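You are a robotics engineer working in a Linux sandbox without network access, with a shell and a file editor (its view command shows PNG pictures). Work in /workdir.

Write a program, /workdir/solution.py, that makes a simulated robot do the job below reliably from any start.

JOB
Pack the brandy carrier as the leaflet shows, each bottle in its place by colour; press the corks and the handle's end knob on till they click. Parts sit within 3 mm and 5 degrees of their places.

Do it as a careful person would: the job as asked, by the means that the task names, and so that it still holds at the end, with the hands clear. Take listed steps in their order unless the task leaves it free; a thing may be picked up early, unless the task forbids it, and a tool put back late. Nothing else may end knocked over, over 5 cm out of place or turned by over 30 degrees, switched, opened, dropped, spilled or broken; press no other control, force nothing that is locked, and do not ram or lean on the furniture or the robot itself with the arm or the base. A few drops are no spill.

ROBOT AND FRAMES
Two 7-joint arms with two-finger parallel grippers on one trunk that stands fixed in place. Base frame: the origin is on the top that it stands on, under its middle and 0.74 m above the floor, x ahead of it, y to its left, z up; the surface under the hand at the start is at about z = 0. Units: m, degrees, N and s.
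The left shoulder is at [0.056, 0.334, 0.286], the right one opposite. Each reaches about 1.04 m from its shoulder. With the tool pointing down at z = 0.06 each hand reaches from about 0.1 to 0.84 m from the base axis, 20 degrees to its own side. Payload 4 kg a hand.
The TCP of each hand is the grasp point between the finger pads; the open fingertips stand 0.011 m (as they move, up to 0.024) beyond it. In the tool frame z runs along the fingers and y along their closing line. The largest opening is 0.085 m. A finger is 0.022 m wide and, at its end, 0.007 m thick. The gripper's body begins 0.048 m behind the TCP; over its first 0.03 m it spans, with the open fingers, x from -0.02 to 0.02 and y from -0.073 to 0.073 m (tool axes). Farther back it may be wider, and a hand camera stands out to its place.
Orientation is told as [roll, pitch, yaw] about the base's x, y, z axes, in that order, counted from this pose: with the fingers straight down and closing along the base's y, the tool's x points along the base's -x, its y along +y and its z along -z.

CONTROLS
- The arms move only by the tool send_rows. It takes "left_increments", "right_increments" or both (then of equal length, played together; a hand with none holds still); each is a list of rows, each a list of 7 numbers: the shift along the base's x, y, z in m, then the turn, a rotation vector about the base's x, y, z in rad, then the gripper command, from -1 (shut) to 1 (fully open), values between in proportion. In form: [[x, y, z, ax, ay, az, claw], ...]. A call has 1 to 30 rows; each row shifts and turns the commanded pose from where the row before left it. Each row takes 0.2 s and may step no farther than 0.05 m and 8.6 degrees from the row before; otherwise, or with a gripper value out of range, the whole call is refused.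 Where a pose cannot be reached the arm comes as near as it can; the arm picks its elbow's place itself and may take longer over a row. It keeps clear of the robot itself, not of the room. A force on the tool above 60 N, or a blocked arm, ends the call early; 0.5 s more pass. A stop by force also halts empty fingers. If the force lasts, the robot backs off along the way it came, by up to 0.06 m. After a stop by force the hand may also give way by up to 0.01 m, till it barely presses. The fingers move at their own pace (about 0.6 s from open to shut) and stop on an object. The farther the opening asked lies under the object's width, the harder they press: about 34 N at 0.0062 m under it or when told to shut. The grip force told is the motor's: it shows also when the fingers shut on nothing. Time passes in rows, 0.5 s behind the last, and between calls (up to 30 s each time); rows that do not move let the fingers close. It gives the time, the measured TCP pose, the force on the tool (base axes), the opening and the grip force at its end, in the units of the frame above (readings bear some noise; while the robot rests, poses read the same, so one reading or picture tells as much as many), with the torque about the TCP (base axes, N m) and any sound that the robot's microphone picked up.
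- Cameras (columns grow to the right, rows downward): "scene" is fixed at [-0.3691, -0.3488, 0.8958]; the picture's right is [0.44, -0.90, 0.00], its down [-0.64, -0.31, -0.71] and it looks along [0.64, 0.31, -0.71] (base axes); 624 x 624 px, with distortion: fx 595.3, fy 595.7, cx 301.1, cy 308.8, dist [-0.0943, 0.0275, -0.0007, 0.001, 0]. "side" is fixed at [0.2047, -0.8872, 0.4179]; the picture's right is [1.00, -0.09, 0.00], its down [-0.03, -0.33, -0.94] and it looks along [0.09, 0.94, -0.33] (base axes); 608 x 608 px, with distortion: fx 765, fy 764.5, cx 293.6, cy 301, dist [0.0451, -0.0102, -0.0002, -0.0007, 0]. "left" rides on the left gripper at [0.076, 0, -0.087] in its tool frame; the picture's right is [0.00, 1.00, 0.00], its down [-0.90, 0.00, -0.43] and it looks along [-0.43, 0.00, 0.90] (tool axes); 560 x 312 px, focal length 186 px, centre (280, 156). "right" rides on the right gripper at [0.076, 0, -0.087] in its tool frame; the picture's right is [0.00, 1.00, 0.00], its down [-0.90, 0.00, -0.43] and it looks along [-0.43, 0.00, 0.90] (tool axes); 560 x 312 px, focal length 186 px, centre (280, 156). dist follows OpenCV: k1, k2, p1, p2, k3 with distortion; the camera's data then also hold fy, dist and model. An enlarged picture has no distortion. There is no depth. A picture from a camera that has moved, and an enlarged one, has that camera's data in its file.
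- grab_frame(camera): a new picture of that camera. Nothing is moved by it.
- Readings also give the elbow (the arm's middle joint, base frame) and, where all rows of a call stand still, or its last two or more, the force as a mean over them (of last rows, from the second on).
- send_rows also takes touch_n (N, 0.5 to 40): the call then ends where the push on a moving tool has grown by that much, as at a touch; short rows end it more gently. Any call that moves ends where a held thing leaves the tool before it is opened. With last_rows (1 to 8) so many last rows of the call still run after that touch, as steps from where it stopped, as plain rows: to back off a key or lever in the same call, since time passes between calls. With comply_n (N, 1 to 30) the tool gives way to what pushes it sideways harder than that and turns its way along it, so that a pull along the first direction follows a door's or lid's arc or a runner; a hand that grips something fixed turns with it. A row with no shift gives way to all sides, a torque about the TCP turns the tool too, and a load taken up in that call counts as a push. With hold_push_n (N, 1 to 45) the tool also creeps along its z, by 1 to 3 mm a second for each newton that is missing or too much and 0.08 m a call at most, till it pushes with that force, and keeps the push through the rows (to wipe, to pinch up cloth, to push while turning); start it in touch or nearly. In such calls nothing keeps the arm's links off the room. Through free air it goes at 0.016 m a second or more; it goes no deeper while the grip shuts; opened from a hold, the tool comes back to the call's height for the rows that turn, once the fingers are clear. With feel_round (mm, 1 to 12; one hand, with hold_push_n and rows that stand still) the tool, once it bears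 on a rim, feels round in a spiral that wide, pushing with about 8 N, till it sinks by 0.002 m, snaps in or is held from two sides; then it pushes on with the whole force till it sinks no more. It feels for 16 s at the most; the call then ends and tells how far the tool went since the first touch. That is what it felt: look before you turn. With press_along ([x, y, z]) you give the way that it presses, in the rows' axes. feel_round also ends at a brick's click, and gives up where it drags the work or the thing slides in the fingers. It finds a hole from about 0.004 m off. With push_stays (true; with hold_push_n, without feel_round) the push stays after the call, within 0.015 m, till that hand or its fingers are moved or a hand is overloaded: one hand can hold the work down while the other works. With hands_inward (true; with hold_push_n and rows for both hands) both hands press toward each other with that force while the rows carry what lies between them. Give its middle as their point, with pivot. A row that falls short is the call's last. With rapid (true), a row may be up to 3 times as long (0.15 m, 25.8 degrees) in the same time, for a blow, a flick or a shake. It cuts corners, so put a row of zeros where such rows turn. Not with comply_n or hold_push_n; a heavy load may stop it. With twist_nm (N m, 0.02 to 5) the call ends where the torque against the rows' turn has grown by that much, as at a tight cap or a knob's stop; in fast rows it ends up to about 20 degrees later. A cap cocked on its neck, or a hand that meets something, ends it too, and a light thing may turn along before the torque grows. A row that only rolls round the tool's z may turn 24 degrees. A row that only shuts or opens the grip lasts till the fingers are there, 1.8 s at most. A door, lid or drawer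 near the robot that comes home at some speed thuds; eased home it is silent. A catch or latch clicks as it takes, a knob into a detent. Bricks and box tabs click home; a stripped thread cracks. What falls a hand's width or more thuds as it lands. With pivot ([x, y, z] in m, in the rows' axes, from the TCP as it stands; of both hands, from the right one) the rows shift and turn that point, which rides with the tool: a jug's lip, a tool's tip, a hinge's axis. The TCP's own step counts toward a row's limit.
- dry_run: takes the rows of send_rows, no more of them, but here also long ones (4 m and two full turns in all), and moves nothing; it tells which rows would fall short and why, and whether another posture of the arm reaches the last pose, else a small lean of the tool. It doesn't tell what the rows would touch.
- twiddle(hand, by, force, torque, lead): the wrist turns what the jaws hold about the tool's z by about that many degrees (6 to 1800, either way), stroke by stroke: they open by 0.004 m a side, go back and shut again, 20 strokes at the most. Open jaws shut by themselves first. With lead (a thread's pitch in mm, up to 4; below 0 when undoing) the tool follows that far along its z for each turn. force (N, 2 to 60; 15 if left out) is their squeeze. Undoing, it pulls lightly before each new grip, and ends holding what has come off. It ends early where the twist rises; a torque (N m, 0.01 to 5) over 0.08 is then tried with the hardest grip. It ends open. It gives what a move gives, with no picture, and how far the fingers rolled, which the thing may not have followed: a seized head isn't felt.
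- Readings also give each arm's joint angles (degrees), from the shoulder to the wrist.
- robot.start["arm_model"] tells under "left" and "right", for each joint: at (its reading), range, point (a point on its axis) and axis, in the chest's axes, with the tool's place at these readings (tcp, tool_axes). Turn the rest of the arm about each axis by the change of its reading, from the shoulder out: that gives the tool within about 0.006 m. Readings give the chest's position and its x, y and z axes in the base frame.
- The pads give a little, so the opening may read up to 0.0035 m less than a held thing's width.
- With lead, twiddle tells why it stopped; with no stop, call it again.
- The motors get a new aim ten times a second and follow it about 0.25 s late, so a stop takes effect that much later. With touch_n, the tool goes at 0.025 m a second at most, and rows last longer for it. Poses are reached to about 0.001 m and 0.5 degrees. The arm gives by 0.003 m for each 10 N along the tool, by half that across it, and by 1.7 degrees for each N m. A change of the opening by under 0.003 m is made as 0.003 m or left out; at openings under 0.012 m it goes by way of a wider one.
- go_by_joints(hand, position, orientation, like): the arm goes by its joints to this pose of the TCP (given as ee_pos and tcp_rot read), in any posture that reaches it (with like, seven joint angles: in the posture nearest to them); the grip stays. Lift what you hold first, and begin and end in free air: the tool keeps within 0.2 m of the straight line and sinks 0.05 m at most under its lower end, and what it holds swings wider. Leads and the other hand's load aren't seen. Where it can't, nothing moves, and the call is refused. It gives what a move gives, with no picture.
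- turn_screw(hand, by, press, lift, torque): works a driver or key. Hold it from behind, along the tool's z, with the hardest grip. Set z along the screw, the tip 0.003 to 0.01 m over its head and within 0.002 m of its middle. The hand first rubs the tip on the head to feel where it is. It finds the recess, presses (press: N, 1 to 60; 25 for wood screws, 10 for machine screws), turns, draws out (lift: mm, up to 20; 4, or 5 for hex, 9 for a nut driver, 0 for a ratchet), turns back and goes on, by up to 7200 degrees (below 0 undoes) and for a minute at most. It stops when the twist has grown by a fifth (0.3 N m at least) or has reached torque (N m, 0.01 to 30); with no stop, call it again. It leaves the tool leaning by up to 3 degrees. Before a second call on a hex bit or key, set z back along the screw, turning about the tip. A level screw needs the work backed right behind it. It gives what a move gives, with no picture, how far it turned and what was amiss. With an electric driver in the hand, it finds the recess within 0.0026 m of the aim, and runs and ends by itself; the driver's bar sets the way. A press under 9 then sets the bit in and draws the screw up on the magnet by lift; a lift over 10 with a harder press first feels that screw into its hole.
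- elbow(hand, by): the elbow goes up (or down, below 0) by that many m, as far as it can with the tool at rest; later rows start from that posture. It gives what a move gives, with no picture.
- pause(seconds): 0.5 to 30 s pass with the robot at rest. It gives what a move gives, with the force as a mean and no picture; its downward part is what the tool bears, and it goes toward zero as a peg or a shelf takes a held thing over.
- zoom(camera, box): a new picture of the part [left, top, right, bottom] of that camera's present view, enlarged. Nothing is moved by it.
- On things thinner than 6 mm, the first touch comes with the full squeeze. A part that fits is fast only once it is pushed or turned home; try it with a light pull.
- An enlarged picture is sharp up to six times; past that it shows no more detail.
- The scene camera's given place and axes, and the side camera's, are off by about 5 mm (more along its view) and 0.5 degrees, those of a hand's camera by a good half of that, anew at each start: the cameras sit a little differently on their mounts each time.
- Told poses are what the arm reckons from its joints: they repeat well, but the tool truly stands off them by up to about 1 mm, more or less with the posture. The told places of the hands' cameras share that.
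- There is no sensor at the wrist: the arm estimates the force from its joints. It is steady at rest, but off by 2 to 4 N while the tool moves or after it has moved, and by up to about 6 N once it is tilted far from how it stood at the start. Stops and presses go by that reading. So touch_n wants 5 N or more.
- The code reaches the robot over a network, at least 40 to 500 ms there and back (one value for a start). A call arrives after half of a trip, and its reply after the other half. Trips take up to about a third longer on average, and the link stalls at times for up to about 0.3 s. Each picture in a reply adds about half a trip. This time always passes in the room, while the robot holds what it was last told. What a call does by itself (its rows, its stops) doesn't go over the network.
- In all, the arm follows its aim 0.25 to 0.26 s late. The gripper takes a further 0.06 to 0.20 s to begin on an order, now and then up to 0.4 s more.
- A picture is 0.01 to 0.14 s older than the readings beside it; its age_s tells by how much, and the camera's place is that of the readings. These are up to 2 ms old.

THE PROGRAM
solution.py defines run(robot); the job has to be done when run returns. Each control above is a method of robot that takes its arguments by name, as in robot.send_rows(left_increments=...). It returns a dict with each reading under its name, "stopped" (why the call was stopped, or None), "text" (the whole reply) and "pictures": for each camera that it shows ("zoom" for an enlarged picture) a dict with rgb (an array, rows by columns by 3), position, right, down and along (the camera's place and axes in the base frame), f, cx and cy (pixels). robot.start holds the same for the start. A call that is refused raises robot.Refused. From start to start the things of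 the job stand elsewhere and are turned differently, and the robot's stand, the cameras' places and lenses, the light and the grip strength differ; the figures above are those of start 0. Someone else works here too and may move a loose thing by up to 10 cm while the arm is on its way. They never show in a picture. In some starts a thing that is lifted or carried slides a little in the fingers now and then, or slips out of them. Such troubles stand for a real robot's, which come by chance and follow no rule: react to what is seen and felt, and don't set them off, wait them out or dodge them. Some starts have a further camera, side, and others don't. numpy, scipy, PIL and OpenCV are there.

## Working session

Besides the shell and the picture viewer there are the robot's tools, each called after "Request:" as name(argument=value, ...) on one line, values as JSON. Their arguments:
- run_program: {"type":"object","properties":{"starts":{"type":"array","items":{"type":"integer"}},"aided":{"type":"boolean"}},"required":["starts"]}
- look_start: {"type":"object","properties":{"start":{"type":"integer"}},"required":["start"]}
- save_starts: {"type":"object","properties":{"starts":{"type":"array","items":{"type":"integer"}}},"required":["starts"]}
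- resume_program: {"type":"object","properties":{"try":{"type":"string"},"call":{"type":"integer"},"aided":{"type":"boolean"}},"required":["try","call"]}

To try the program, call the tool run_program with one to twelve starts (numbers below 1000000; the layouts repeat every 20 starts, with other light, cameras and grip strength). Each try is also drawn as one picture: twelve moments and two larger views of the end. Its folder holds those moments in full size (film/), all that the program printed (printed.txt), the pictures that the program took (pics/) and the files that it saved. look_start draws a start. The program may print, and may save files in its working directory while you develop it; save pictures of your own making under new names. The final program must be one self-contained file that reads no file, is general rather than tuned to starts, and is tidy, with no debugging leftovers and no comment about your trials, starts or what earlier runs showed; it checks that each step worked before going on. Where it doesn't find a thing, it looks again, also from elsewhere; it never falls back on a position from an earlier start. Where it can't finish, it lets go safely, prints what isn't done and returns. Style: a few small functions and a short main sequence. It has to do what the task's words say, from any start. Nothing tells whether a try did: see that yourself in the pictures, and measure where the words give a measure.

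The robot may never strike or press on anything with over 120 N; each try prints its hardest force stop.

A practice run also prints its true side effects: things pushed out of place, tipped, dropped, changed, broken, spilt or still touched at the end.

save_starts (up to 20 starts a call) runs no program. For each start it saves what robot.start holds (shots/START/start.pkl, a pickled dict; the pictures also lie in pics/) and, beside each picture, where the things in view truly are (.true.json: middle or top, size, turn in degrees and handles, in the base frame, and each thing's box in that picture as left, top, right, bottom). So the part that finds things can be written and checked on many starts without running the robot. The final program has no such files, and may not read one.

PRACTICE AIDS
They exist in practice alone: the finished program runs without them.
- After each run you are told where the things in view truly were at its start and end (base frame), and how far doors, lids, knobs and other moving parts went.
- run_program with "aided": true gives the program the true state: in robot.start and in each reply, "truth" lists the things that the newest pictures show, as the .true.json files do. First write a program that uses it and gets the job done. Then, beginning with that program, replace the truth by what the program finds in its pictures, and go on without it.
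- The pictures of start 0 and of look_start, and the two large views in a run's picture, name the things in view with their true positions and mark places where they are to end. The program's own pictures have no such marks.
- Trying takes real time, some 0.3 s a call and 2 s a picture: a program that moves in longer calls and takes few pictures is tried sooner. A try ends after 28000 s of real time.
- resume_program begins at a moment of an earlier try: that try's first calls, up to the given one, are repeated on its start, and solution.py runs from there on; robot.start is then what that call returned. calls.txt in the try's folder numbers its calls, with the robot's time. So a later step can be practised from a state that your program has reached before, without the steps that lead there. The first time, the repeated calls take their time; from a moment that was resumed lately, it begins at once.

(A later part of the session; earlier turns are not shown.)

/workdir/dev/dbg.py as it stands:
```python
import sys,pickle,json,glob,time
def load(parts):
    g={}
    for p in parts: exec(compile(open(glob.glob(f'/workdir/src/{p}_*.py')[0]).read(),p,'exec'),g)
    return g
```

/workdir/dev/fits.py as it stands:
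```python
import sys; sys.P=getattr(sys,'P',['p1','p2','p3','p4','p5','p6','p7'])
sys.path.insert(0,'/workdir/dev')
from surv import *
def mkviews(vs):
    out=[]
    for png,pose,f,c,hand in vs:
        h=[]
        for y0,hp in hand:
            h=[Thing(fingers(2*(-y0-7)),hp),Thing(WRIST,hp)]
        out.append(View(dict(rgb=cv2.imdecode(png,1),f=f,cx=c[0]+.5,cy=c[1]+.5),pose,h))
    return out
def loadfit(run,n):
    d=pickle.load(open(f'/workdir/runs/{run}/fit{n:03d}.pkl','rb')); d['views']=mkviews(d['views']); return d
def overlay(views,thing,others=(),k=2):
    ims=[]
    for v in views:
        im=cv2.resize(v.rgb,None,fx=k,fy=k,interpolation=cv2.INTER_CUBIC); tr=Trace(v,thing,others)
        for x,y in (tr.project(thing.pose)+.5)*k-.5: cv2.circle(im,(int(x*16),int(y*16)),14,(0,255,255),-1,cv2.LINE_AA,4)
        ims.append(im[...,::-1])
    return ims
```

```bash
cd /workdir; cat src/p7*.py
```

```text
# ---------------------------------------------------------------- the steps

LOOKOUTS = [(260, 490, 40, 10), (360, 280, 0, 15), (340, 50, -125, 15), (480, 60, -10, 5)]   # left hand: x, y, heading, tilt
FINGERS_BOX = [150, 167, 410, 312]
SHUT_TIPS = grid(np.linspace(-11, 11, 12), (0,), fingertip(0) - np.linspace(0, 16, 9))
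TOUCH, PRESS = 7, 36    # N
TRIES = 12


class Job:
    def __init__(self, robot):
        self.robot, self.arms, self.scene = robot, [Arm(robot, "left"), Arm(robot, "right")], Scene()
        self.rounds = 0     # how often it has looked round

    # ---- getting about

    def travel(self, arm, end):
        """Takes the hand over all that is in the way to this pose."""
        other, change = self.arms[arm is self.arms[0]], difference(arm.pose, end)
        near = length(change[:2]) < 15 and length(change[3:]) < 8
        poses = [end] if near else route(arm, arm.pose, end, self.scene.things(arm.part) + other.hand(), arm.part, arm.hold)
        if poses is None:
            raise Trouble(f"the {arm.side} hand has no clear way")
        arm.move(poses)

    def park(self, but=None):
        for arm in self.arms[::-1]:
            if arm is not but and length(arm.pose[:3, 3] - arm.rest[:3, 3]) > 10:
                self.travel(arm, arm.rest)
                arm.raise_elbow()

    def lookouts(self, arm):
        """Takes the hand to one lookout over the table after the other; each round they lie a little elsewhere."""
        self.park(but=arm)
        aside = (0, 1, -1)[self.rounds % 3]
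        for x, y, heading, tilt in LOOKOUTS:
            self.travel(arm, shift(x + 25 * aside, y * arm.sign, 380) @ pointing((heading + 15 * aside) * arm.sign, tilt))
            yield

    def vantages(self, choices, opening=85):
        """Takes each hand in turn to the easiest of these lists of poses, the better hand first."""
        options = [(*easiest(arm, choices, opening, self.scene.things()), arm) for arm in self.arms]
        for _, index, arm in sorted((option for option in options if option[1] is not None), key=lambda option: option[0]):
            self.park(but=arm)
            arm.grip(opening)
            self.travel(arm, choices[index][0])
            yield arm, choices[index]

    # ---- looking

    def get_ready(self, _):
        """Raises the arms, finds how the cameras sit on them, and looks round."""
        for arm in self.arms:
            arm.unwind()
        for arm in self.arms:
            views = []
            for _ in self.lookouts(arm):
                views.append(arm.view(FINGERS_BOX))
                if len(views) > 1 and arm.calibrate(views) > 0.7:
                    break
        self.look_round()

    def look_round(self, but=None):
        views = [arm.view() for arm in self.arms[::-1] for _ in self.lookouts(arm)]
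        self.rounds += 1
        self.scene.take_stock(views, but)

    def find_front(self, carrier):
        """Looks at a long side of the carrier to tell its front from its back."""
        eyes = [carrier.pose @ half @ shift(0, -230, 400) for half in HALF_TURNS]
        choices = [[eye @ pointing(heading, 12) @ shift(*-CAMERA[:3, 3])] for eye in eyes for heading in range(-210, 31, 30)]
        for arm, _ in self.vantages(choices):
            view = arm.look_at(carrier)
            if self.scene.refit(carrier, [view], (5, 5, 1, 0, 0, 3)) and self.scene.face_logo(view):
                return
        raise Trouble("the carrier's logo is not to be seen")

    def examine(self, part):
        """Looks closely, from three sides, where a loose part is thought to be."""
        reach = part.shape.size / 2 + 20
        region = Thing(Shape(boxes=[span(reach, reach, 20)]), shift(*part.middle()))
        tour = np.r_[np.linspace((15, -40), (15, 40), 9), np.linspace((15, 40), (-50, 0), 9)[1:]]
        for above in shift(z=100) @ region.pose, shift(z=170) @ region.pose:
            choices = [[off_shoulder(above @ pointing(heading, tilt) @ shift(x, y, -reach)) for x, y in tour]
                       for heading in range(0, 360, 30) for tilt in (-25, -10, 5, 20)]
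            for arm, poses in self.vantages(choices):
                views = []
                for pose in poses[::8]:
                    arm.move([pose])
                    views.append(arm.look_at(region))
                return self.scene.recognise(part, views)

    def sight_carrier(self, views):
        if not self.scene.refit(self.scene.carrier, views, (2, 2, 1, 0, 0, 1), (8, 8, 1, 0, 0, 4), least=0.35):
            raise Trouble("the carrier is not where it was")

    def sight_load(self, arm, views):
        """Corrects the pose of the part in the fingers, which is mostly steady but may have slid."""
        found = self.scene.refit(arm.part, views, (0.5, 0.4, 0.5, 0.4, 0.5, 0.4), (6, 0.4, 6, 0.4, 8, 0.4), pivot=arm.pose)
        arm.grasp = inverse(arm.pose) @ arm.part.pose
        return found

    def check(self, part):
        """Looks from just above whether the part sits in its place."""
        arm, tool = part.handler
        self.travel(arm, *raised(part.goal() @ tool, 45))
        if arm.opening < 5:
            arm.grip(35)
        views = [arm.look_at(self.scene.carrier), arm.look_at(part)]
        self.sight_carrier(views)
        arm.lift -= self.scene.carrier.pose[2, 3] / 2
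        if not self.scene.refit(part, views, (2, 2, 2, 2, 2, 2), pivot=shift(*part.middle()), least=0.5):
            part.packed = part.clicked
            raise Trouble(f"the {part.name} does not sit in its place")

    # ---- taking and leaving

    def take(self, arm, part, hold):
        """Looks at the part from just above, and grips it."""
        self.park(but=arm)
        arm.grip(hold.width + part.kind.slack)
        arm.raise_elbow()
        for _ in range(3):
            hover, = raised(part.pose @ hold.pose, 45)
            self.travel(arm, hover)
            if not self.scene.refit(part, [arm.look_at(part)], (9, 9, 1, 0, 0, 3), pivot=shift(*part.middle()), least=0.5):
                raise Trouble(f"the {part.name} is not where it was")
            if length((part.pose @ hold.pose - hover)[:2, 3]) < 6:
                break
        arm.follow(raised(part.pose @ hold.pose, 45, 45, 0), step=5, touch_n=TOUCH)
        off = difference(shift(), inverse(arm.pose) @ part.pose @ hold.pose)
        if length(off[:3]) > 3.5:
            raise Trouble(f"the fingers do not get round the {part.name}")
        arm.grip(0)
        part.home, arm.part, arm.hold = part.pose, part, hold
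        arm.grasp = nudge(off * (1, 0, 1, 0, 1, 0)) @ inverse(hold.pose)    # the fingers centre what they close on
        if not arm.grips():
            raise Trouble(f"the fingers missed the {part.name}")

    def release(self, arm):
        arm.part = None
        arm.grip(arm.opening + RELEASE_BY)
        arm.follow(raised(arm.pose, 45), step=15)

    def set_down(self, arm, goal):
        part = arm.part
        self.travel(arm, *raised(goal @ inverse(arm.grasp), 30))
        self.sight_load(arm, [arm.look_at(part)])
        arm.follow(raised(goal @ inverse(arm.grasp), 25, -10), step=2, touch_n=TOUCH)
        self.release(arm)
        part.pose = goal if goal is part.home else settled(part.shape, goal)

    def set_up_carrier(self, carrier):
        """Stands the carrier where both hands reach its posts, with its logo toward the robot."""
        move = Planner(self.scene, self.arms, carrier).move_to(working_spot(self.scene, self.arms))
        if move is None:
            raise Trouble("there is no room to move the carrier")
        self.take(move.arm, carrier, move.hold)
        self.set_down(move.arm, move.goal)
        self.sight_carrier([move.arm.look_at(carrier)])

    def drag(self, part, step):
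        """Shoves a part that the fingers cannot get round by this step, with shut fingertips behind it or else on top."""
        skin = apply(part.pose, part.shape.skin(6))
        top = shift(*part.middle()[:2], max(skin[:, 2].max(), RACK_TOP) + 8)
        for behind in np.max((part.middle() - skin) @ unit(step)) + 14, 0:
            way = np.linspace(0, step + min(behind, 8) * unit(step), 14) - behind * unit(step)
            choices = [[shift(*along) @ top @ pointing(heading, tilt) @ shift(z=-fingertip(0)) for along in way]
                       for heading in range(0, 360, 30) for tilt in (0, -15, 15, -30, 30)]
            for arm, poses in self.vantages(choices, 0):
                arm.follow(raised(arm.pose, -top[2, 3] - 5), step=3, touch_n=TOUCH)
                arm.follow([shift(*way[-1] - way[0]) @ arm.pose], step=3, hold_push_n=10)
                arm.follow([poses[-1], *raised(poses[-1], 30)], step=10)
                part.pose = shift(*step) @ part.pose
                return self.examine(part)
        raise Trouble(f"no hand reaches the {part.name}")

    def fetch(self, part):
        """Takes the part in a hold that suits its seat, first drawing it out or setting it down anew where that needs it."""
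        for _ in range(7):
            if part.pose is None:
                raise Trouble(f"the {part.name} is not to be seen")
            self.scene.prefer_twin(part)
            planner = Planner(self.scene, self.arms, part)
            move = planner.move_to(part.goal())
            if move is None:
                self.drag(part, planner.way_out())
                continue
            self.take(move.arm, part, move.hold)
            if np.allclose(move.goal, part.goal()):
                return move.arm, move.spin
            self.set_down(move.arm, move.goal @ move.spin)
        raise Trouble(f"no hold suits the {part.name}")

    # ---- putting together

    def aim(self, arm, part, place):
        """Brings the part to this place on its base, by pictures of both."""
        scene = self.scene
        for _ in range(4):
            views = [arm.look_at(scene.carrier), arm.look_at(part)]
            self.sight_carrier(views)
            if part.base is not scene.carrier:
                scene.refit(part.base, views, (1, 1, 0.3, 0, 0, 0))
            if not self.sight_load(arm, views):
                raise Trouble(f"the {part.name} has slipped")
            miss = length(apply(part.pose - part.base.pose @ place, part.shape.bounds)).max()
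            arm.move([part.base.pose @ place @ inverse(arm.grasp)], step=10)
            if miss < 4:
                return
        raise Trouble(f"the {part.name} keeps moving")

    def advance(self, arm, part, leg, spin, beyond):
        """Aims the part and takes it along one leg of its way in; where it sticks, tries again a little aside."""
        for aside in (0, 0), (1.5, 0), (-1.5, 0), (0, 1.5), (0, -1.5):
            start, *places = (part.seat @ shift(*aside) @ place @ spin for place in leg)
            if arm.follow([part.base.pose @ start @ inverse(arm.grasp)], step=5, touch_n=TOUCH):
                continue
            self.aim(arm, part, start)
            way = [part.base.pose @ place @ inverse(arm.grasp) for place in places]
            arm.follow([*way[:-1], shift(*beyond * part.way_in()) @ way[-1]], step=2.5, touch_n=TOUCH)
            if not arm.grips():
                raise Trouble(f"the {part.name} has left the fingers")
            if (way[-1] - arm.pose)[:3, 3] @ part.way_in() < part.kind.short:
                return
        raise Trouble(f"the {part.name} does not go in")

    def insert(self, arm, part, spin):
        """Carries the part over the carrier and puts it in its seat; on trouble it comes back out the same way."""
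        def tool(place):
            return part.goal() @ place @ spin @ inverse(arm.grasp)

        kind = part.kind
        self.travel(arm, tool(kind.above))
        self.aim(arm, part, part.seat @ kind.above @ spin)
        if part is self.scene.knob:
            self.poise(self.scene.rod)
        arm.heard = ""
        try:
            for leg in kind.legs:
                self.advance(arm, part, leg, spin, kind.beyond if leg is kind.legs[-1] else 0)
        except Trouble:
            if arm.grips():
                arm.follow([tool(kind.legs[0][0]), tool(kind.above)], step=5)
            raise
        part.packed, part.clicked, part.handler = True, "snap" in arm.heard, (arm, inverse(part.goal()) @ tool(shift()))
        self.release(arm)

    def poise(self, part):
        """Checks the part, and sets the shut fingers that put it in against its back."""
        self.check(part)
        (arm, tool), way = part.handler, part.way_in()
        arm.grip(0)
        tool = part.goal() @ tool
        tips, ends = apply(tool, SHUT_TIPS), apply(part.goal(), part.shape.bounds * (0, 0, 1))
        tool = shift(*ends[np.argmin(ends @ way)] - tips[tips @ way > np.max(tips @ way) - 1.5].mean(axis=0)) @ tool
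        arm.move(raised(shift(*-9 * way) @ tool, 30, 0), step=5, touch_n=TOUCH)
        arm.follow([shift(*-way) @ tool], step=2, touch_n=TOUCH)
        return arm

    def press(self, part):
        """Presses the part on till it clicks; for the knob the other hand backs the rod."""
        backer = self.poise(self.scene.rod) if part is self.scene.knob else None
        arm, way = self.poise(part), part.way_in()
        arm.follow([shift(*28 * way) @ arm.pose], step=2, against=backer, touch_n=PRESS)
        arm.follow([shift(*-30 * way) @ arm.pose], step=5, against=backer)
        part.clicked = "snap" in arm.heard
        if not part.clicked:
            raise Trouble(f"the {part.name} has not clicked")

    def pack(self, part):
        if not part.packed:
            arm, spin = self.fetch(part)
            self.insert(arm, part, spin)
        if not part.done():
            self.press(part)
        self.check(part)

    # ---- when something goes wrong

    def let_go(self):
        """Puts back what a hand still holds, and takes both hands away."""
        for arm in sorted(self.arms, key=lambda arm: arm.part is not None):
            arm.follow([arm.pose])
            part = arm.part
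            if part is None or arm.grips():
                arm.mishaps.append(arm.pose)
            if arm.grips():
                self.set_down(arm, part.home)
            elif part is not None:
                places = [part.home, part.goal()] if part.base else [part.home]
                arm.part, part.pose = None, min(places, key=lambda place: length((place - arm.pose)[:2, 3]))
            arm.grip(arm.opening + RELEASE_BY)
            arm.unwind()

    def recover(self, part):
        """Empties the hands and finds out anew where everything is."""
        self.let_go()
        loose = part.base is not None and not part.packed
        if loose and part.pose is not None:
            self.examine(part)
        lost = part.pose is None
        self.look_round(but=part)
        if loose and lost and part.pose is not None:
            self.examine(part)

    def persist(self, step, part):
        """Does the step for the part; after trouble it looks again and tries again."""
        for arm in self.arms:
            arm.mishaps.clear()
        for attempt in range(TRIES):
            try:
                if attempt:
                    self.recover(part)
                return step(part)
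            except (Trouble, self.robot.Refused) as trouble:
                print(f"Trouble: {trouble}")
        raise Trouble(f"gave up on the {part.name}")


def run(robot):
    job = Job(robot)
    carrier, parts = job.scene.carrier, job.scene.parts
    try:
        for step in job.get_ready, job.find_front, job.set_up_carrier:
            job.persist(step, carrier)
        for part in parts:
            job.persist(job.pack, part)
    except Trouble as trouble:
        print(f"Stopping: {trouble}. Not done:", ", ".join(part.name for part in parts if not part.done()))
    try:
        job.let_go()
    except (Trouble, robot.Refused) as trouble:
        print(f"The hands are not put away: {trouble}")
```

```bash
cd /workdir; cat dev/stress.sh; cat dev/scen.py; cat dev/brief.sh; cat dev/drops.py; cat dev/hooks.py
```

```text
#!/bin/bash
# stress.sh card rod cork bottle : builds a stress solution that picks one of these scenarios at random
cd /workdir; ./build.sh; cat dev/drops.py >> solution.py; echo "_SCEN = '$*'.split()" >> solution.py; cat dev/scen.py >> solution.py


# ================================================================ stress scenarios (dev only)
_B = [f"{c} bottle" for c in ("red", "blue", "yellow")]
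_C = [b + "'s cork" for b in _B]
_SC = dict(card=(["left card", "right card"],) * 2, rod=(["handle rod", "end knob"],) * 2, cork=(_B + _C, _C), bottle=(_B, _B),
           mix=([_B[1], _B[2], _C[1], _C[2], "handle rod", "end knob"],) * 2)
TRIES = 5
_pick = _R.choice(_SCEN); _ONLY, _d = _SC[_pick]; _DROPS.update(_d); _log("SCENARIO", _pick)
_persist = Job.persist
def _ps(self, step, part):
    if part is self.scene.carrier: return _persist(self, step, part)
    if max(a.reply["time"] for a in self.arms) < 2000 and part.name in _ONLY and part.base.pose is not None and (part.base is self.scene.carrier or part.base.packed):
        try: _persist(self, step, part); _log("RESULT ok", part.name)
        except Trouble as t: _log("RESULT FAILED", part.name); self.let_go()
Job.persist = _ps
#!/bin/bash
# brief.sh RUN from to : only the decisions of a log
awk -v a="$2" -v b="$3" '$0~a{f=1} f&&$0~b&&n++>0{exit} f{print; n++}' /workdir/runs/$1/log.txt | grep -E "^  plan|^  -> |^drag|^TROUBLE in (take|advance|set_down|check|drag|insert|examine|move_to)|^set_down|^insert|^RESULT|^DROP|hold_push|^TROUBLE in fetch: (no|the .* not to be)" | sed -E "s/ cpu [0-9.]+//; s/ +/ /g; s/\[ /[/g; s/ \]/]/g; s/array//g; s/TROUBLE in/!!/; s/\.[0-9]+ / /g; s/\.[0-9]+\]/]/g; s/err.*//" | cut -c1-${4:-120}


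# ================================================================ induced drops (dev only)
import random as _random
_R = _random.Random(_os.urandom(8))
_TN = dict(red="cherry", black="walnut", blue="fig", purple="plum", yellow="quince", green="sage")
def _truth(job, part):
    key = _TN[part.name.split()[0]] if part.shape is BOTTLE else part.name.split()[-1]
    found = {}
    for cam in ("scene", "side", "left", "right"):
        try: r = job.robot.grab_frame(camera=cam)
        except Exception: continue
        t = r.get("truth") or []
        for x in (t["things"] if isinstance(t, dict) else t):
            if key in x["name"]: found[tuple(x["centre"])] = x
        if found and part.shape in (BOTTLE, ROD): break
    others = [o.middle() for o in job.scene.parts if o is not part and o.shape is part.shape and o.pose is not None]
    return [x for c, x in found.items() if all(length(1000 * np.array(c) - o) > 12 for o in others)]
def _drop(job, arm, part, spin):
    tool = part.goal() @ part.kind.above @ spin @ inverse(arm.grasp)
    k, send = _R.choice([2, 2, 3, 3, 4, 6, 8, 9, 10, 11, 12, 14, 16]), job.robot.send_rows
    class Shim:
        def send_rows(self, **o):
            rows = o[arm.side + "_increments"]; n = min(k, len(rows) - 2); rows = [list(r) for r in rows[:n + 2]]
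            for r in rows[n:]: r[6] = min((arm.opening + 6) / 42.5 - 1, 1)
            reply = dict(send(**{arm.side + "_increments": rows})); reply["stopped"] = f"stopped in row {n} (x): INDUCED drop"
            return reply
    arm.robot = Shim()
    try: job.travel(arm, tool)
    finally: arm.robot = job.robot
_DROPS = set()
_insert = Job.insert
def _ins(self, arm, part, spin):
    if part.name in _DROPS:
        _DROPS.discard(part.name)
        try: _drop(self, arm, part, spin)
        except Trouble:
            arm.follow([arm.pose] * 5)
            _log("DROPPED", part.name, "at", _p(arm.pose), "from", part.home[:3, 3].round())
            self.where = _truth(self, part) if part.shape is not KNOB else []
            _log("TRUTH", part.name, [{k: v for k, v in x.items() if k in ("centre", "tilt", "yaw", "foot_top_z")} for x in self.where])
            raise
    return _insert(self, arm, part, spin)
Job.insert = _ins


# ================================================================ dev hooks
import time as _time, pickle as _pickle, os as _os
np.set_printoptions(precision=2, suppress=True, linewidth=220)
_N = [0, 0]
def _log(*a):
    with open("log.txt", "a") as f: print(*a, file=f)
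def _p(pose):
    return f"{pose[:3,3].round(1)} h{bearing(pose[:2,1])+90:.1f} t{bearing([-pose[2,2],pose[2,0]]):.1f}"
def _pv(views):
    return [(cv2.imencode(".png", v.rgb)[1], v.pose, v.focal, v.centre, [(h.shape.boxes[0][0][1], h.pose) for h in v.hand[:1]]) for v in views]
_JOB = []
_ji = Job.__init__
def _jinit(self, robot):
    _ji(self, robot); _JOB[:] = [self]
Job.__init__ = _jinit
_follow = Arm.follow
def _f(self, poses, step=35, **o):
    why = _follow(self, poses, step, **o); r = self.reply
    extra = [l for l in r["text"].splitlines() if not l.startswith(("left_", "right_", "time", "chest", "left joints", "right joints", "head", "stopped in"))]
    short = why[:16] + why[why.find("):") + 1:][:40] if why else ""
    post = self.posture(self.pose); ag = o.get("against")
    _log(f"  {r['time']:.1f} {self.side[0]} n{len(poses)} { {k: v for k, v in o.items() if k != 'against'} or ''} -> {_p(self.pose)} err{difference(poses[-1], self.pose).round(1)} F{self.read('force').round(0)} w{self.opening:.1f} g{self.read('grip_force'):.0f} e{length(post[0]-1000*self.read('elbow')) if post else -1:.0f}",
         f"AG {_p(ag.pose)} F{ag.read('force').round(0)}" if ag else "", short, " | ".join(extra)[:260])
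    return why
Arm.follow = _f
_fit = fit
_QUIET = [False]
def _show(thing, views, pose, others, n):
    ims = []
    for v in views:
        im = cv2.resize(v.rgb, None, fx=2, fy=2, interpolation=cv2.INTER_CUBIC)
        tr = Trace(v, Thing(thing.shape, pose), others)
        for x, y in (tr.project(pose) + 0.5) * 2 - 0.5: cv2.circle(im, (int(x * 16), int(y * 16)), 14, (0, 255, 255), -1, cv2.LINE_AA, 4)
        ims.append(im)
    cv2.imwrite(f"fit{n:03d}.jpg", np.vstack(ims)[..., ::-1])
def _dump(name, thing, start, pose, share, play, pivot, others, views):
    _pickle.dump(dict(name=name, start=start, pose=pose, share=share, play=play, pivot=pivot,
        others=[(getattr(o, "name", None), o.pose) for o in others if hasattr(o, "name")], views=_pv(views)), open(f"fit{_N[0]:03d}.pkl", "wb"))
def fit(thing, views, play, pivot=None, others=(), tolerance=0.2):
    t = _time.process_time(); pose, share = _fit(thing, views, play, pivot, others, tolerance)
    if _QUIET[0]:
        _QUIET.append((pose, share)); return pose, share
    pv = thing.pose if pivot is None else pivot
    d = inverse(pv) @ pose @ inverse(thing.pose) @ pv
    _N[0] += 1; name = getattr(thing, "name", "hand")
    _log(f"  fit{_N[0]} {name} share {share:.2f} d{difference(shift(), d)} at {pose[:3,3]} yaw {bearing(pose[:,0]):.1f} cpu {_time.process_time()-t:.1f}")
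    return pose, share
_refit = Scene.refit
def _rf(self, part, views, *plays, pivot=None, least=0.4):
    start = part.pose; others = [Thing(o.shape, o.pose) for o in self.things(part, ROOM[0])]
    for a, b in zip(others, self.things(part, ROOM[0])):
        if hasattr(b, "name"): a.name = b.name
    ok = _refit(self, part, views, *plays, pivot=pivot, least=least)
    if len(views) <= 2: _show(part, views, part.pose, others, _N[0])
    _dump(part.name, part, start, part.pose, ok, plays, pivot, others, views)
    return ok
Scene.refit = _rf
_recognise = Scene.recognise
def _rc(self, part, views):
    start = part.pose; _QUIET[:] = [True]; t = _time.process_time()
    _recognise(self, part, views)
    fits = sorted(_QUIET[1:], key=lambda f: -f[1]); _QUIET[:] = [False]; _N[0] += 1
    _log(f"  fit{_N[0]} recognise {part.name}", [(round(float(s), 2), round(np.degrees(np.arccos(np.clip(p[2, 2], -1, 1)))), round(bearing(p[:, 2])), p[:3, 3].round().tolist()) for p, s in fits[:4]], f"cpu {_time.process_time()-t:.0f}")
    _log("  -> ", self.dbg if hasattr(self, "dbg") else "", None if part.pose is None else (part.middle().round(), "z", part.pose[:3, 2].round(2), "y", part.pose[:3, 1].round(2)))
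    _show(part, views, fits[0][0] if part.pose is None else part.pose, self.things(part, ROOM[0]), _N[0])
    _dump(part.name, part, start, fits[0][0], fits[0][1], None, None, self.things(part, ROOM[0]), views)
Scene.recognise = _rc
def _wrapm(cls, name):
    f = getattr(cls, name)
    def g(self, *a, **k):
        t = _time.process_time()
        _log(f"{name}", *[getattr(x, "name", getattr(x, "side", "")) for x in a])
        if name == "take_stock":
            _N[1] += 1
            _pickle.dump(dict(views=_pv(a[0]), parts=[(p.name, p.pose, p.packed) for p in [self.carrier] + self.parts], fixed=[self.rack.pose, self.leaflet.pose]), open(f"survey{_N[1]:02d}.pkl", "wb"))
        if name == "move_to":
            _N[1] += 1; sc = _JOB[0].scene
            _pickle.dump(dict(part=self.part.name, goal=a[0], parts=[(p.name, p.pose, p.packed) for p in [sc.carrier] + sc.parts], fixed=[sc.rack.pose, sc.leaflet.pose], mishaps=[x.mishaps for x in self.arms]), open(f"plan{_N[1]:02d}.pkl", "wb"))
        try: r = f(self, *a, **k)
        except Trouble as e:
            _log(f"TROUBLE in {name}: {e}"); raise
        if name == "move_to" and r: _log(f"  plan{_N[1]} {r.arm.side} pick {_p(self.part.pose @ r.hold.pose)} put {_p(r.goal @ r.spin @ r.hold.pose)} c{r.cost:.1f} cpu {_time.process_time()-t:.1f}")
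        if name == "take_stock": _log(f"  stock{_N[1]}", [(p.name, p.pose[:2, 3].round().tolist(), round(np.degrees(np.arccos(np.clip(p.pose[2, 2], -1, 1))))) for p in self.things() if hasattr(p, "name")])
        return r
    setattr(cls, name, g)
for _n in ("get_ready", "look_round", "find_front", "examine", "check", "take", "release", "set_up_carrier", "insert", "advance", "poise", "press", "pack", "let_go", "set_down", "recover", "fetch", "drag"):
    if hasattr(Job, _n): _wrapm(Job, _n)
_wrapm(Scene, "take_stock"); _wrapm(Planner, "move_to"); _wrapm(Arm, "unwind")
_re = Arm.raise_elbow
def _r(self):
    t = self.reply["time"]; _re(self)
    if self.reply["time"] != t:
        post = self.posture(self.pose); _log(f"  {self.reply['time']:.1f} elbow {self.side} -> e{length(post[0]-1000*self.read('elbow')) if post else -1:.0f} {_p(self.pose)}", self.reply["text"].splitlines()[0][:100], self.reply["stopped"])
Arm.raise_elbow = _r
```

```bash
cd /workdir; for s in 320 321 322 324 327 328 330 332 335 336 337 339; do echo "== $s"; grep -n -E "DROPPED|TRUTH|RESULT" runs/018_start$s/log.txt | grep -i knob | cut -c1-200; done
```

```text
== 320
659:DROPPED end knob at [444.5 -35.6 215.2] h269.6 t0.3 from [399. -46.  23.]
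660:TRUTH end knob []
778:RESULT FAILED end knob
== 321
662:DROPPED end knob at [499.6 -81.3 180.9] h269.7 t0.1 from [499. -95.  23.]
663:TRUTH end knob []
797:RESULT FAILED end knob
== 322
600:DROPPED end knob at [495.6 -81.6 215.2] h269.7 t0.2 from [496. -96.  23.]
601:TRUTH end knob []
755:RESULT FAILED end knob
== 324
579:DROPPED end knob at [434.   89.7 215.8] h269.3 t0.2 from [498. -47.  24.]
580:TRUTH end knob []
659:RESULT FAILED end knob
== 327
586:DROPPED end knob at [466.9 -17.4 214.7] h269.6 t15.2 from [ 498. -145.   23.]
587:TRUTH end knob []
757:RESULT FAILED end knob
== 328
650:DROPPED end knob at [ 398.4 -133.2  181.3] h269.6 t-0.0 from [ 398. -147.   23.]
651:TRUTH end knob []
749:RESULT ok end knob
== 330
683:DROPPED end knob at [519.6 -67.4 214.7] h-89.9 t8.2 from [ 497. -195.   23.]
684:TRUTH end knob []
836:RESULT FAILED end knob
== 332
592:DROPPED end knob at [432.  106.4 213.5] h-89.9 t-0.0 from [497. -95.  23.]
593:TRUTH end knob []
754:RESULT FAILED end knob
== 335
== 336
804:DROPPED end knob at [411.2 -46.7 216.5] h267.6 t8.1 from [ 498. -144.   23.]
805:TRUTH end knob []
960:RESULT FAILED end knob
== 337
594:DROPPED end knob at [450.  -88.2 216.4] h270.0 t14.8 from [ 498. -196.   23.]
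595:TRUTH end knob []
722:RESULT FAILED end knob
== 339
524:DROPPED end knob at [448.5 111.8 215.6] h269.3 t-0.5 from [497. -96.  23.]
525:TRUTH end knob []
678:RESULT FAILED end knob
```

```bash
cd /workdir; for s in 320 321 322 327; do echo "== $s"; awk '/DROPPED end knob/{f=1} f' runs/018_start$s/log.txt | grep -E "^DROPPED|recognise|^  -> |stock[0-9]|^TROUBLE|^RESULT|^  plan" | sed -E "s/ +/ /g; s/\('(left|right) card[^)]*\), //g; s/\('[a-z]+ bottle', [^)]*\), //g" | cut -c1-520 | head -14; done
```

```text
== 320
DROPPED end knob at [444.5 -35.6 215.2] h269.6 t0.3 from [399. -46. 23.]
TROUBLE in pack: the left hand stopped on its way: stopped in row 6 (x): INDUCED drop
 fit100 recognise end knob [(0.54, 113, 91, [354.0, -90.0, 72.0]), (0.44, 90, 133, [353.0, -85.0, 19.0]), (0.4, 90, 133, [353.0, -85.0, 19.0]), (0.4, 101, -8, [344.0, -81.0, 64.0])] cpu 25
 -> None
 stock26 [('carrier', [541.0, -141.0], 0), ("red bottle's cork", [272.0, -32.0], 0), ("black bottle's cork", [256.0, -236.0], 0), ("blue bottle's cork", [564.0, -186.0], 0), ("purple bottle's cork", [64.0, -68.0], 0), ("yellow bottle's cork", [376.0, -368.0], 0), ("green bottle's cork", [52.0, 92.0], 0), ('handle rod', [541.0, -235.0], 90)]
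TROUBLE in fetch: the end knob is not to be seen
TROUBLE in pack: the end knob is not to be seen
 stock27 [('carrier', [541.0, -140.0], 0), ("red bottle's cork", [256.0, -236.0], 0), ("black bottle's cork", [272.0, -32.0], 0), ("blue bottle's cork", [564.0, -185.0], 0), ("purple bottle's cork", [376.0, -368.0], 0), ("yellow bottle's cork", [64.0, -64.0], 0), ("green bottle's cork", [52.0, 92.0], 0), ('handle rod', [541.0, -235.0], 90)]
TROUBLE in fetch: the end knob is not to be seen
TROUBLE in pack: the end knob is not to be seen
 stock28 [('carrier', [540.0, -141.0], 0), ("red bottle's cork", [272.0, -32.0], 0), ("black bottle's cork", [256.0, -236.0], 0), ("blue bottle's cork", [563.0, -186.0], 0), ("purple bottle's cork", [64.0, -68.0], 0), ("yellow bottle's cork", [376.0, -368.0], 0), ("green bottle's cork", [52.0, 88.0], 0), ('handle rod', [540.0, -235.0], 90)]
TROUBLE in fetch: the end knob is not to be seen
TROUBLE in pack: the end knob is not to be seen
 stock29 [('carrier', [542.0, -141.0], 0), ("red bottle's cork", [272.0, -32.0], 0), ("black bottle's cork", [256.0, -236.0], 0), ("blue bottle's cork", [564.0, -186.0], 0), ("purple bottle's cork", [376.0, -368.0], 0), ("yellow bottle's cork", [64.0, -64.0], 0), ("green bottle's cork", [52.0, 92.0], 0), ('handle rod', [542.0, -235.0], 90)]
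== 321
DROPPED end knob at [499.6 -81.3 180.9] h269.7 t0.1 from [499. -95. 23.]
TROUBLE in pack: the left hand stopped on its way: stopped in row 2 (x): INDUCED drop
 fit123 recognise end knob [(0.39, 93, 90, [495.0, -94.0, 20.0]), (0.36, 90, 114, [454.0, -131.0, 29.0]), (0.35, 110, 91, [451.0, -131.0, 43.0]), (0.33, 154, -130, [456.0, -120.0, 43.0])] cpu 38
 -> None
 stock25 [('carrier', [280.0, 40.0], 0), ("red bottle's cork", [288.0, 184.0], 0), ("black bottle's cork", [388.0, -148.0], 0), ("blue bottle's cork", [303.0, -5.0], 0), ("purple bottle's cork", [492.0, 16.0], 0), ("yellow bottle's cork", [258.0, 40.0], 0), ("green bottle's cork", [356.0, -80.0], 0), ('handle rod', [280.0, -55.0], 90), ('end knob', [83.0, -0.0], 90)]
TROUBLE in drag: no hand reaches the end knob
TROUBLE in fetch: no hand reaches the end knob
TROUBLE in pack: no hand reaches the end knob
 stock27 [('carrier', [280.0, 40.0], 0), ("red bottle's cork", [288.0, 184.0], 0), ("black bottle's cork", [388.0, -148.0], 0), ("blue bottle's cork", [303.0, -5.0], 0), ("purple bottle's cork", [492.0, 16.0], 0), ("yellow bottle's cork", [258.0, 40.0], 0), ("green bottle's cork", [356.0, -80.0], 0), ('handle rod', [280.0, -55.0], 90), ('end knob', [83.0, -0.0], 90)]
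TROUBLE in drag: no hand reaches the end knob
TROUBLE in fetch: no hand reaches the end knob
TROUBLE in pack: no hand reaches the end knob
 stock29 [('carrier', [281.0, 40.0], 0), ("red bottle's cork", [288.0, 184.0], 0), ("black bottle's cork", [384.0, -148.0], 0), ("blue bottle's cork", [303.0, -5.0], 0), ("purple bottle's cork", [356.0, -76.0], 0), ("yellow bottle's cork", [258.0, 40.0], 0), ("green bottle's cork", [492.0, 16.0], 0), ('handle rod', [281.0, -55.0], 90), ('end knob', [83.0, -0.0], 90)]
TROUBLE in drag: no hand reaches the end knob
== 322
DROPPED end knob at [495.6 -81.6 215.2] h269.7 t0.2 from [496. -96. 23.]
TROUBLE in pack: the left hand stopped on its way: stopped in row 3 (x): INDUCED drop
 fit125 recognise end knob [(0.39, 95, 90, [500.0, -92.0, 18.0]), (0.3, 90, 106, [461.0, -146.0, 19.0]), (0.25, 90, -47, [444.0, -113.0, 19.0]), (0.24, 52, 98, [457.0, -145.0, 12.0])] cpu 32
 -> None
 stock22 [('carrier', [341.0, 40.0], 0), ("red bottle's cork", [636.0, -168.0], 0), ("black bottle's cork", [188.0, -216.0], 0), ("blue bottle's cork", [364.0, -5.0], 0), ("purple bottle's cork", [592.0, 12.0], 0), ("yellow bottle's cork", [319.0, 40.0], 0), ("green bottle's cork", [308.0, -80.0], 0), ('handle rod', [341.0, -55.0], 90), ('end knob', [302.0, -247.0], 90)]
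 fit127 recognise end knob [(0.44, 4, 54, [302.0, -241.0, 2.0]), (0.43, 23, 45, [298.0, -246.0, 0.0]), (0.39, 97, 6, [292.0, -242.0, 13.0]), (0.38, 141, -137, [303.0, -239.0, 19.0])] cpu 31
 -> None
TROUBLE in fetch: the end knob is not to be seen
TROUBLE in pack: the end knob is not to be seen
 stock23 [('carrier', [341.0, 40.0], 0), ("red bottle's cork", [636.0, -168.0], 0), ("black bottle's cork", [592.0, 12.0], 0), ("blue bottle's cork", [364.0, -5.0], 0), ("purple bottle's cork", [308.0, -84.0], 0), ("yellow bottle's cork", [319.0, 40.0], 0), ("green bottle's cork", [188.0, -216.0], 0), ('handle rod', [341.0, -55.0], 90), ('end knob', [298.0, -230.0], 90)]
 fit129 recognise end knob [(0.41, 172, -28, [300.0, -240.0, 20.0]), (0.4, 30, 1, [298.0, -241.0, 6.0]), (0.4, 37, -38, [298.0, -238.0, 10.0]), (0.39, 103, -5, [293.0, -240.0, 15.0])] cpu 29
 -> None
TROUBLE in fetch: the end knob is not to be seen
TROUBLE in pack: the end knob is not to be seen
== 327
DROPPED end knob at [466.9 -17.4 214.7] h269.6 t15.2 from [ 498. -145. 23.]
TROUBLE in pack: the left hand stopped on its way: stopped in row 8 (x): INDUCED drop
 fit122 recognise end knob [(0.41, 90, -1, [347.0, 35.0, 29.0]), (0.38, 28, 62, [356.0, 21.0, 29.0]), (0.37, 11, 3, [357.0, 26.0, 27.0]), (0.34, 90, 14, [348.0, 30.0, 11.0])] cpu 39
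 -> None
 stock21 [('carrier', [401.0, -19.0], 0), ("red bottle's cork", [652.0, -116.0], 0), ("black bottle's cork", [264.0, -64.0], 0), ("blue bottle's cork", [423.0, -64.0], 0), ("purple bottle's cork", [544.0, 4.0], 0), ("yellow bottle's cork", [379.0, -19.0], 0), ("green bottle's cork", [216.0, 204.0], 0), ('handle rod', [401.0, -114.0], 90), ('end knob', [618.0, -102.0], 90)]
 fit124 recognise end knob [(0.49, 21, 1, [616.0, -115.0, 7.0]), (0.48, 159, -180, [623.0, -115.0, 26.0]), (0.47, 4, -8, [617.0, -115.0, -1.0]), (0.46, 146, -165, [621.0, -115.0, 18.0])] cpu 38
 -> None
TROUBLE in fetch: the end knob is not to be seen
TROUBLE in pack: the end knob is not to be seen
 stock22 [('carrier', [401.0, -19.0], 0), ("red bottle's cork", [652.0, -116.0], 0), ("black bottle's cork", [544.0, 4.0], 0), ("blue bottle's cork", [423.0, -64.0], 0), ("purple bottle's cork", [264.0, -64.0], 0), ("yellow bottle's cork", [378.0, -19.0], 0), ("green bottle's cork", [216.0, 204.0], 0), ('handle rod', [401.0, -113.0], 90), ('end knob', [618.0, -102.0], 90)]
 fit126 recognise end knob [(0.46, 5, -26, [618.0, -115.0, -2.0]), (0.45, 172, -146, [618.0, -115.0, 22.0]), (0.42, 0, 0, [619.0, -116.0, -0.0]), (0.42, 145, -113, [620.0, -113.0, 18.0])] cpu 39
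 -> None
TROUBLE in fetch: the end knob is not to be seen
TROUBLE in pack: the end knob is not to be seen
```

```bash
cd /workdir; cat tmp/v3.py; cat dev/stock_test.py; cat dev/surv.py 2>/dev/null | head -30; ls runs/018_start322 | grep -v fit | head -40; python3 -c "
import cv2,numpy as np
ims=[cv2.imread('runs/018_start322/fit127.jpg'),cv2.imread('runs/018_start327/fit124.jpg'),cv2.imread('runs/018_start322/fit125.jpg')]
m=np.hstack(ims); cv2.imwrite('tmp/m.jpg',cv2.resize(m,None,fx=.55,fy=.55,interpolation=cv2.INTER_AREA))"
```

```text
import sys,cv2,numpy as np
run=sys.argv[1]; ims=[cv2.imread(f'/workdir/runs/{run}/fit{int(n):03d}.jpg') for n in sys.argv[2:]]
h=max(i.shape[0] for i in ims); ims=[np.vstack([i,np.zeros((h-i.shape[0],*i.shape[1:]),np.uint8)]) for i in ims]
m=np.hstack(ims); k=min(1,1500/m.shape[1],1000/m.shape[0]); cv2.imwrite('/workdir/tmp/m.jpg',cv2.resize(m,None,fx=k,fy=k,interpolation=cv2.INTER_AREA))
import sys; sys.path.insert(0,'/workdir/dev')
from fits import *
NAMES=dict(cherry='red',walnut='black',fig='blue',plum='purple',quince='yellow',sage='green')
for run in sys.argv[1:]:
    s=int(run.split('start')[1]); f=sorted(glob.glob(f'/workdir/runs/{run}/survey*.pkl'))[0]
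    d=pickle.load(open(f,'rb')); vs=mkviews(d['views']); sc=Scene(); t=time.time(); sc.take_stock(vs); T=truth(s)
    out=[]
    for p in [sc.carrier]+sc.parts:
        if p.pose is None: out.append(f'{p.name}:None'); continue
        m=p.middle(); e=min(length(m[:2]-1000*np.array(t_['centre'][:2])) for t_ in T); tilt=np.degrees(np.arccos(p.pose[2,2]))
        if p is not sc.knob: out.append(f"{e:.0f}"+(f"z{p.pose[2,3]:.0f}" if p.shape in (BOTTLE,CORK) and p.pose[2,3]>7 else "")+(f'(t{tilt:.0f})' if tilt>1 else ''))
    print(run,' '.join(out),f'{time.time()-t:.0f}s', 'cork tilts', [t_.get('tilt') for t_ in T if t_['name']=='cork' and t_.get('tilt')])
import sys; sys.path.insert(0,'/workdir/dev')
from dbg import *
globals().update(load(sys.P if hasattr(sys,'P') else ['p1','p2','p3']))
np.set_printoptions(precision=2,suppress=True,linewidth=200)
from PIL import Image
def truth(s):
    T={}
    for f in glob.glob(f'/workdir/shots/{s%20}/pics/*.true.json'):
        for t in json.load(open(f))['things']: T[t['name'],tuple(t['centre'])]=t
    return list(T.values())
def views(s):
    out=[]
    for a in pickle.load(open(glob.glob(f'/workdir/runs/*_start{s}/survey.pkl')[-1],'rb')):
        for rgb,p,o in a['shots']: out.append(View(dict(rgb=rgb,f=186.2,cx=280,cy=156),p@a['camera'],[Thing(fingers(o),p),Thing(WRIST,p)]))
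    return out
calls.txt
film
film.png
log.txt
pics
plan02.pkl
plan03.pkl
plan05.pkl
plan06.pkl
plan07.pkl
plan08.pkl
plan10.pkl
plan11.pkl
plan12.pkl
plan14.pkl
plan15.pkl
plan17.pkl
plan18.pkl
plan20.pkl
plan21.pkl
printed.txt
solution.py
survey01.pkl
survey04.pkl
survey09.pkl
survey13.pkl
survey16.pkl
survey19.pkl
survey22.pkl
survey23.pkl
survey24.pkl
survey25.pkl
```

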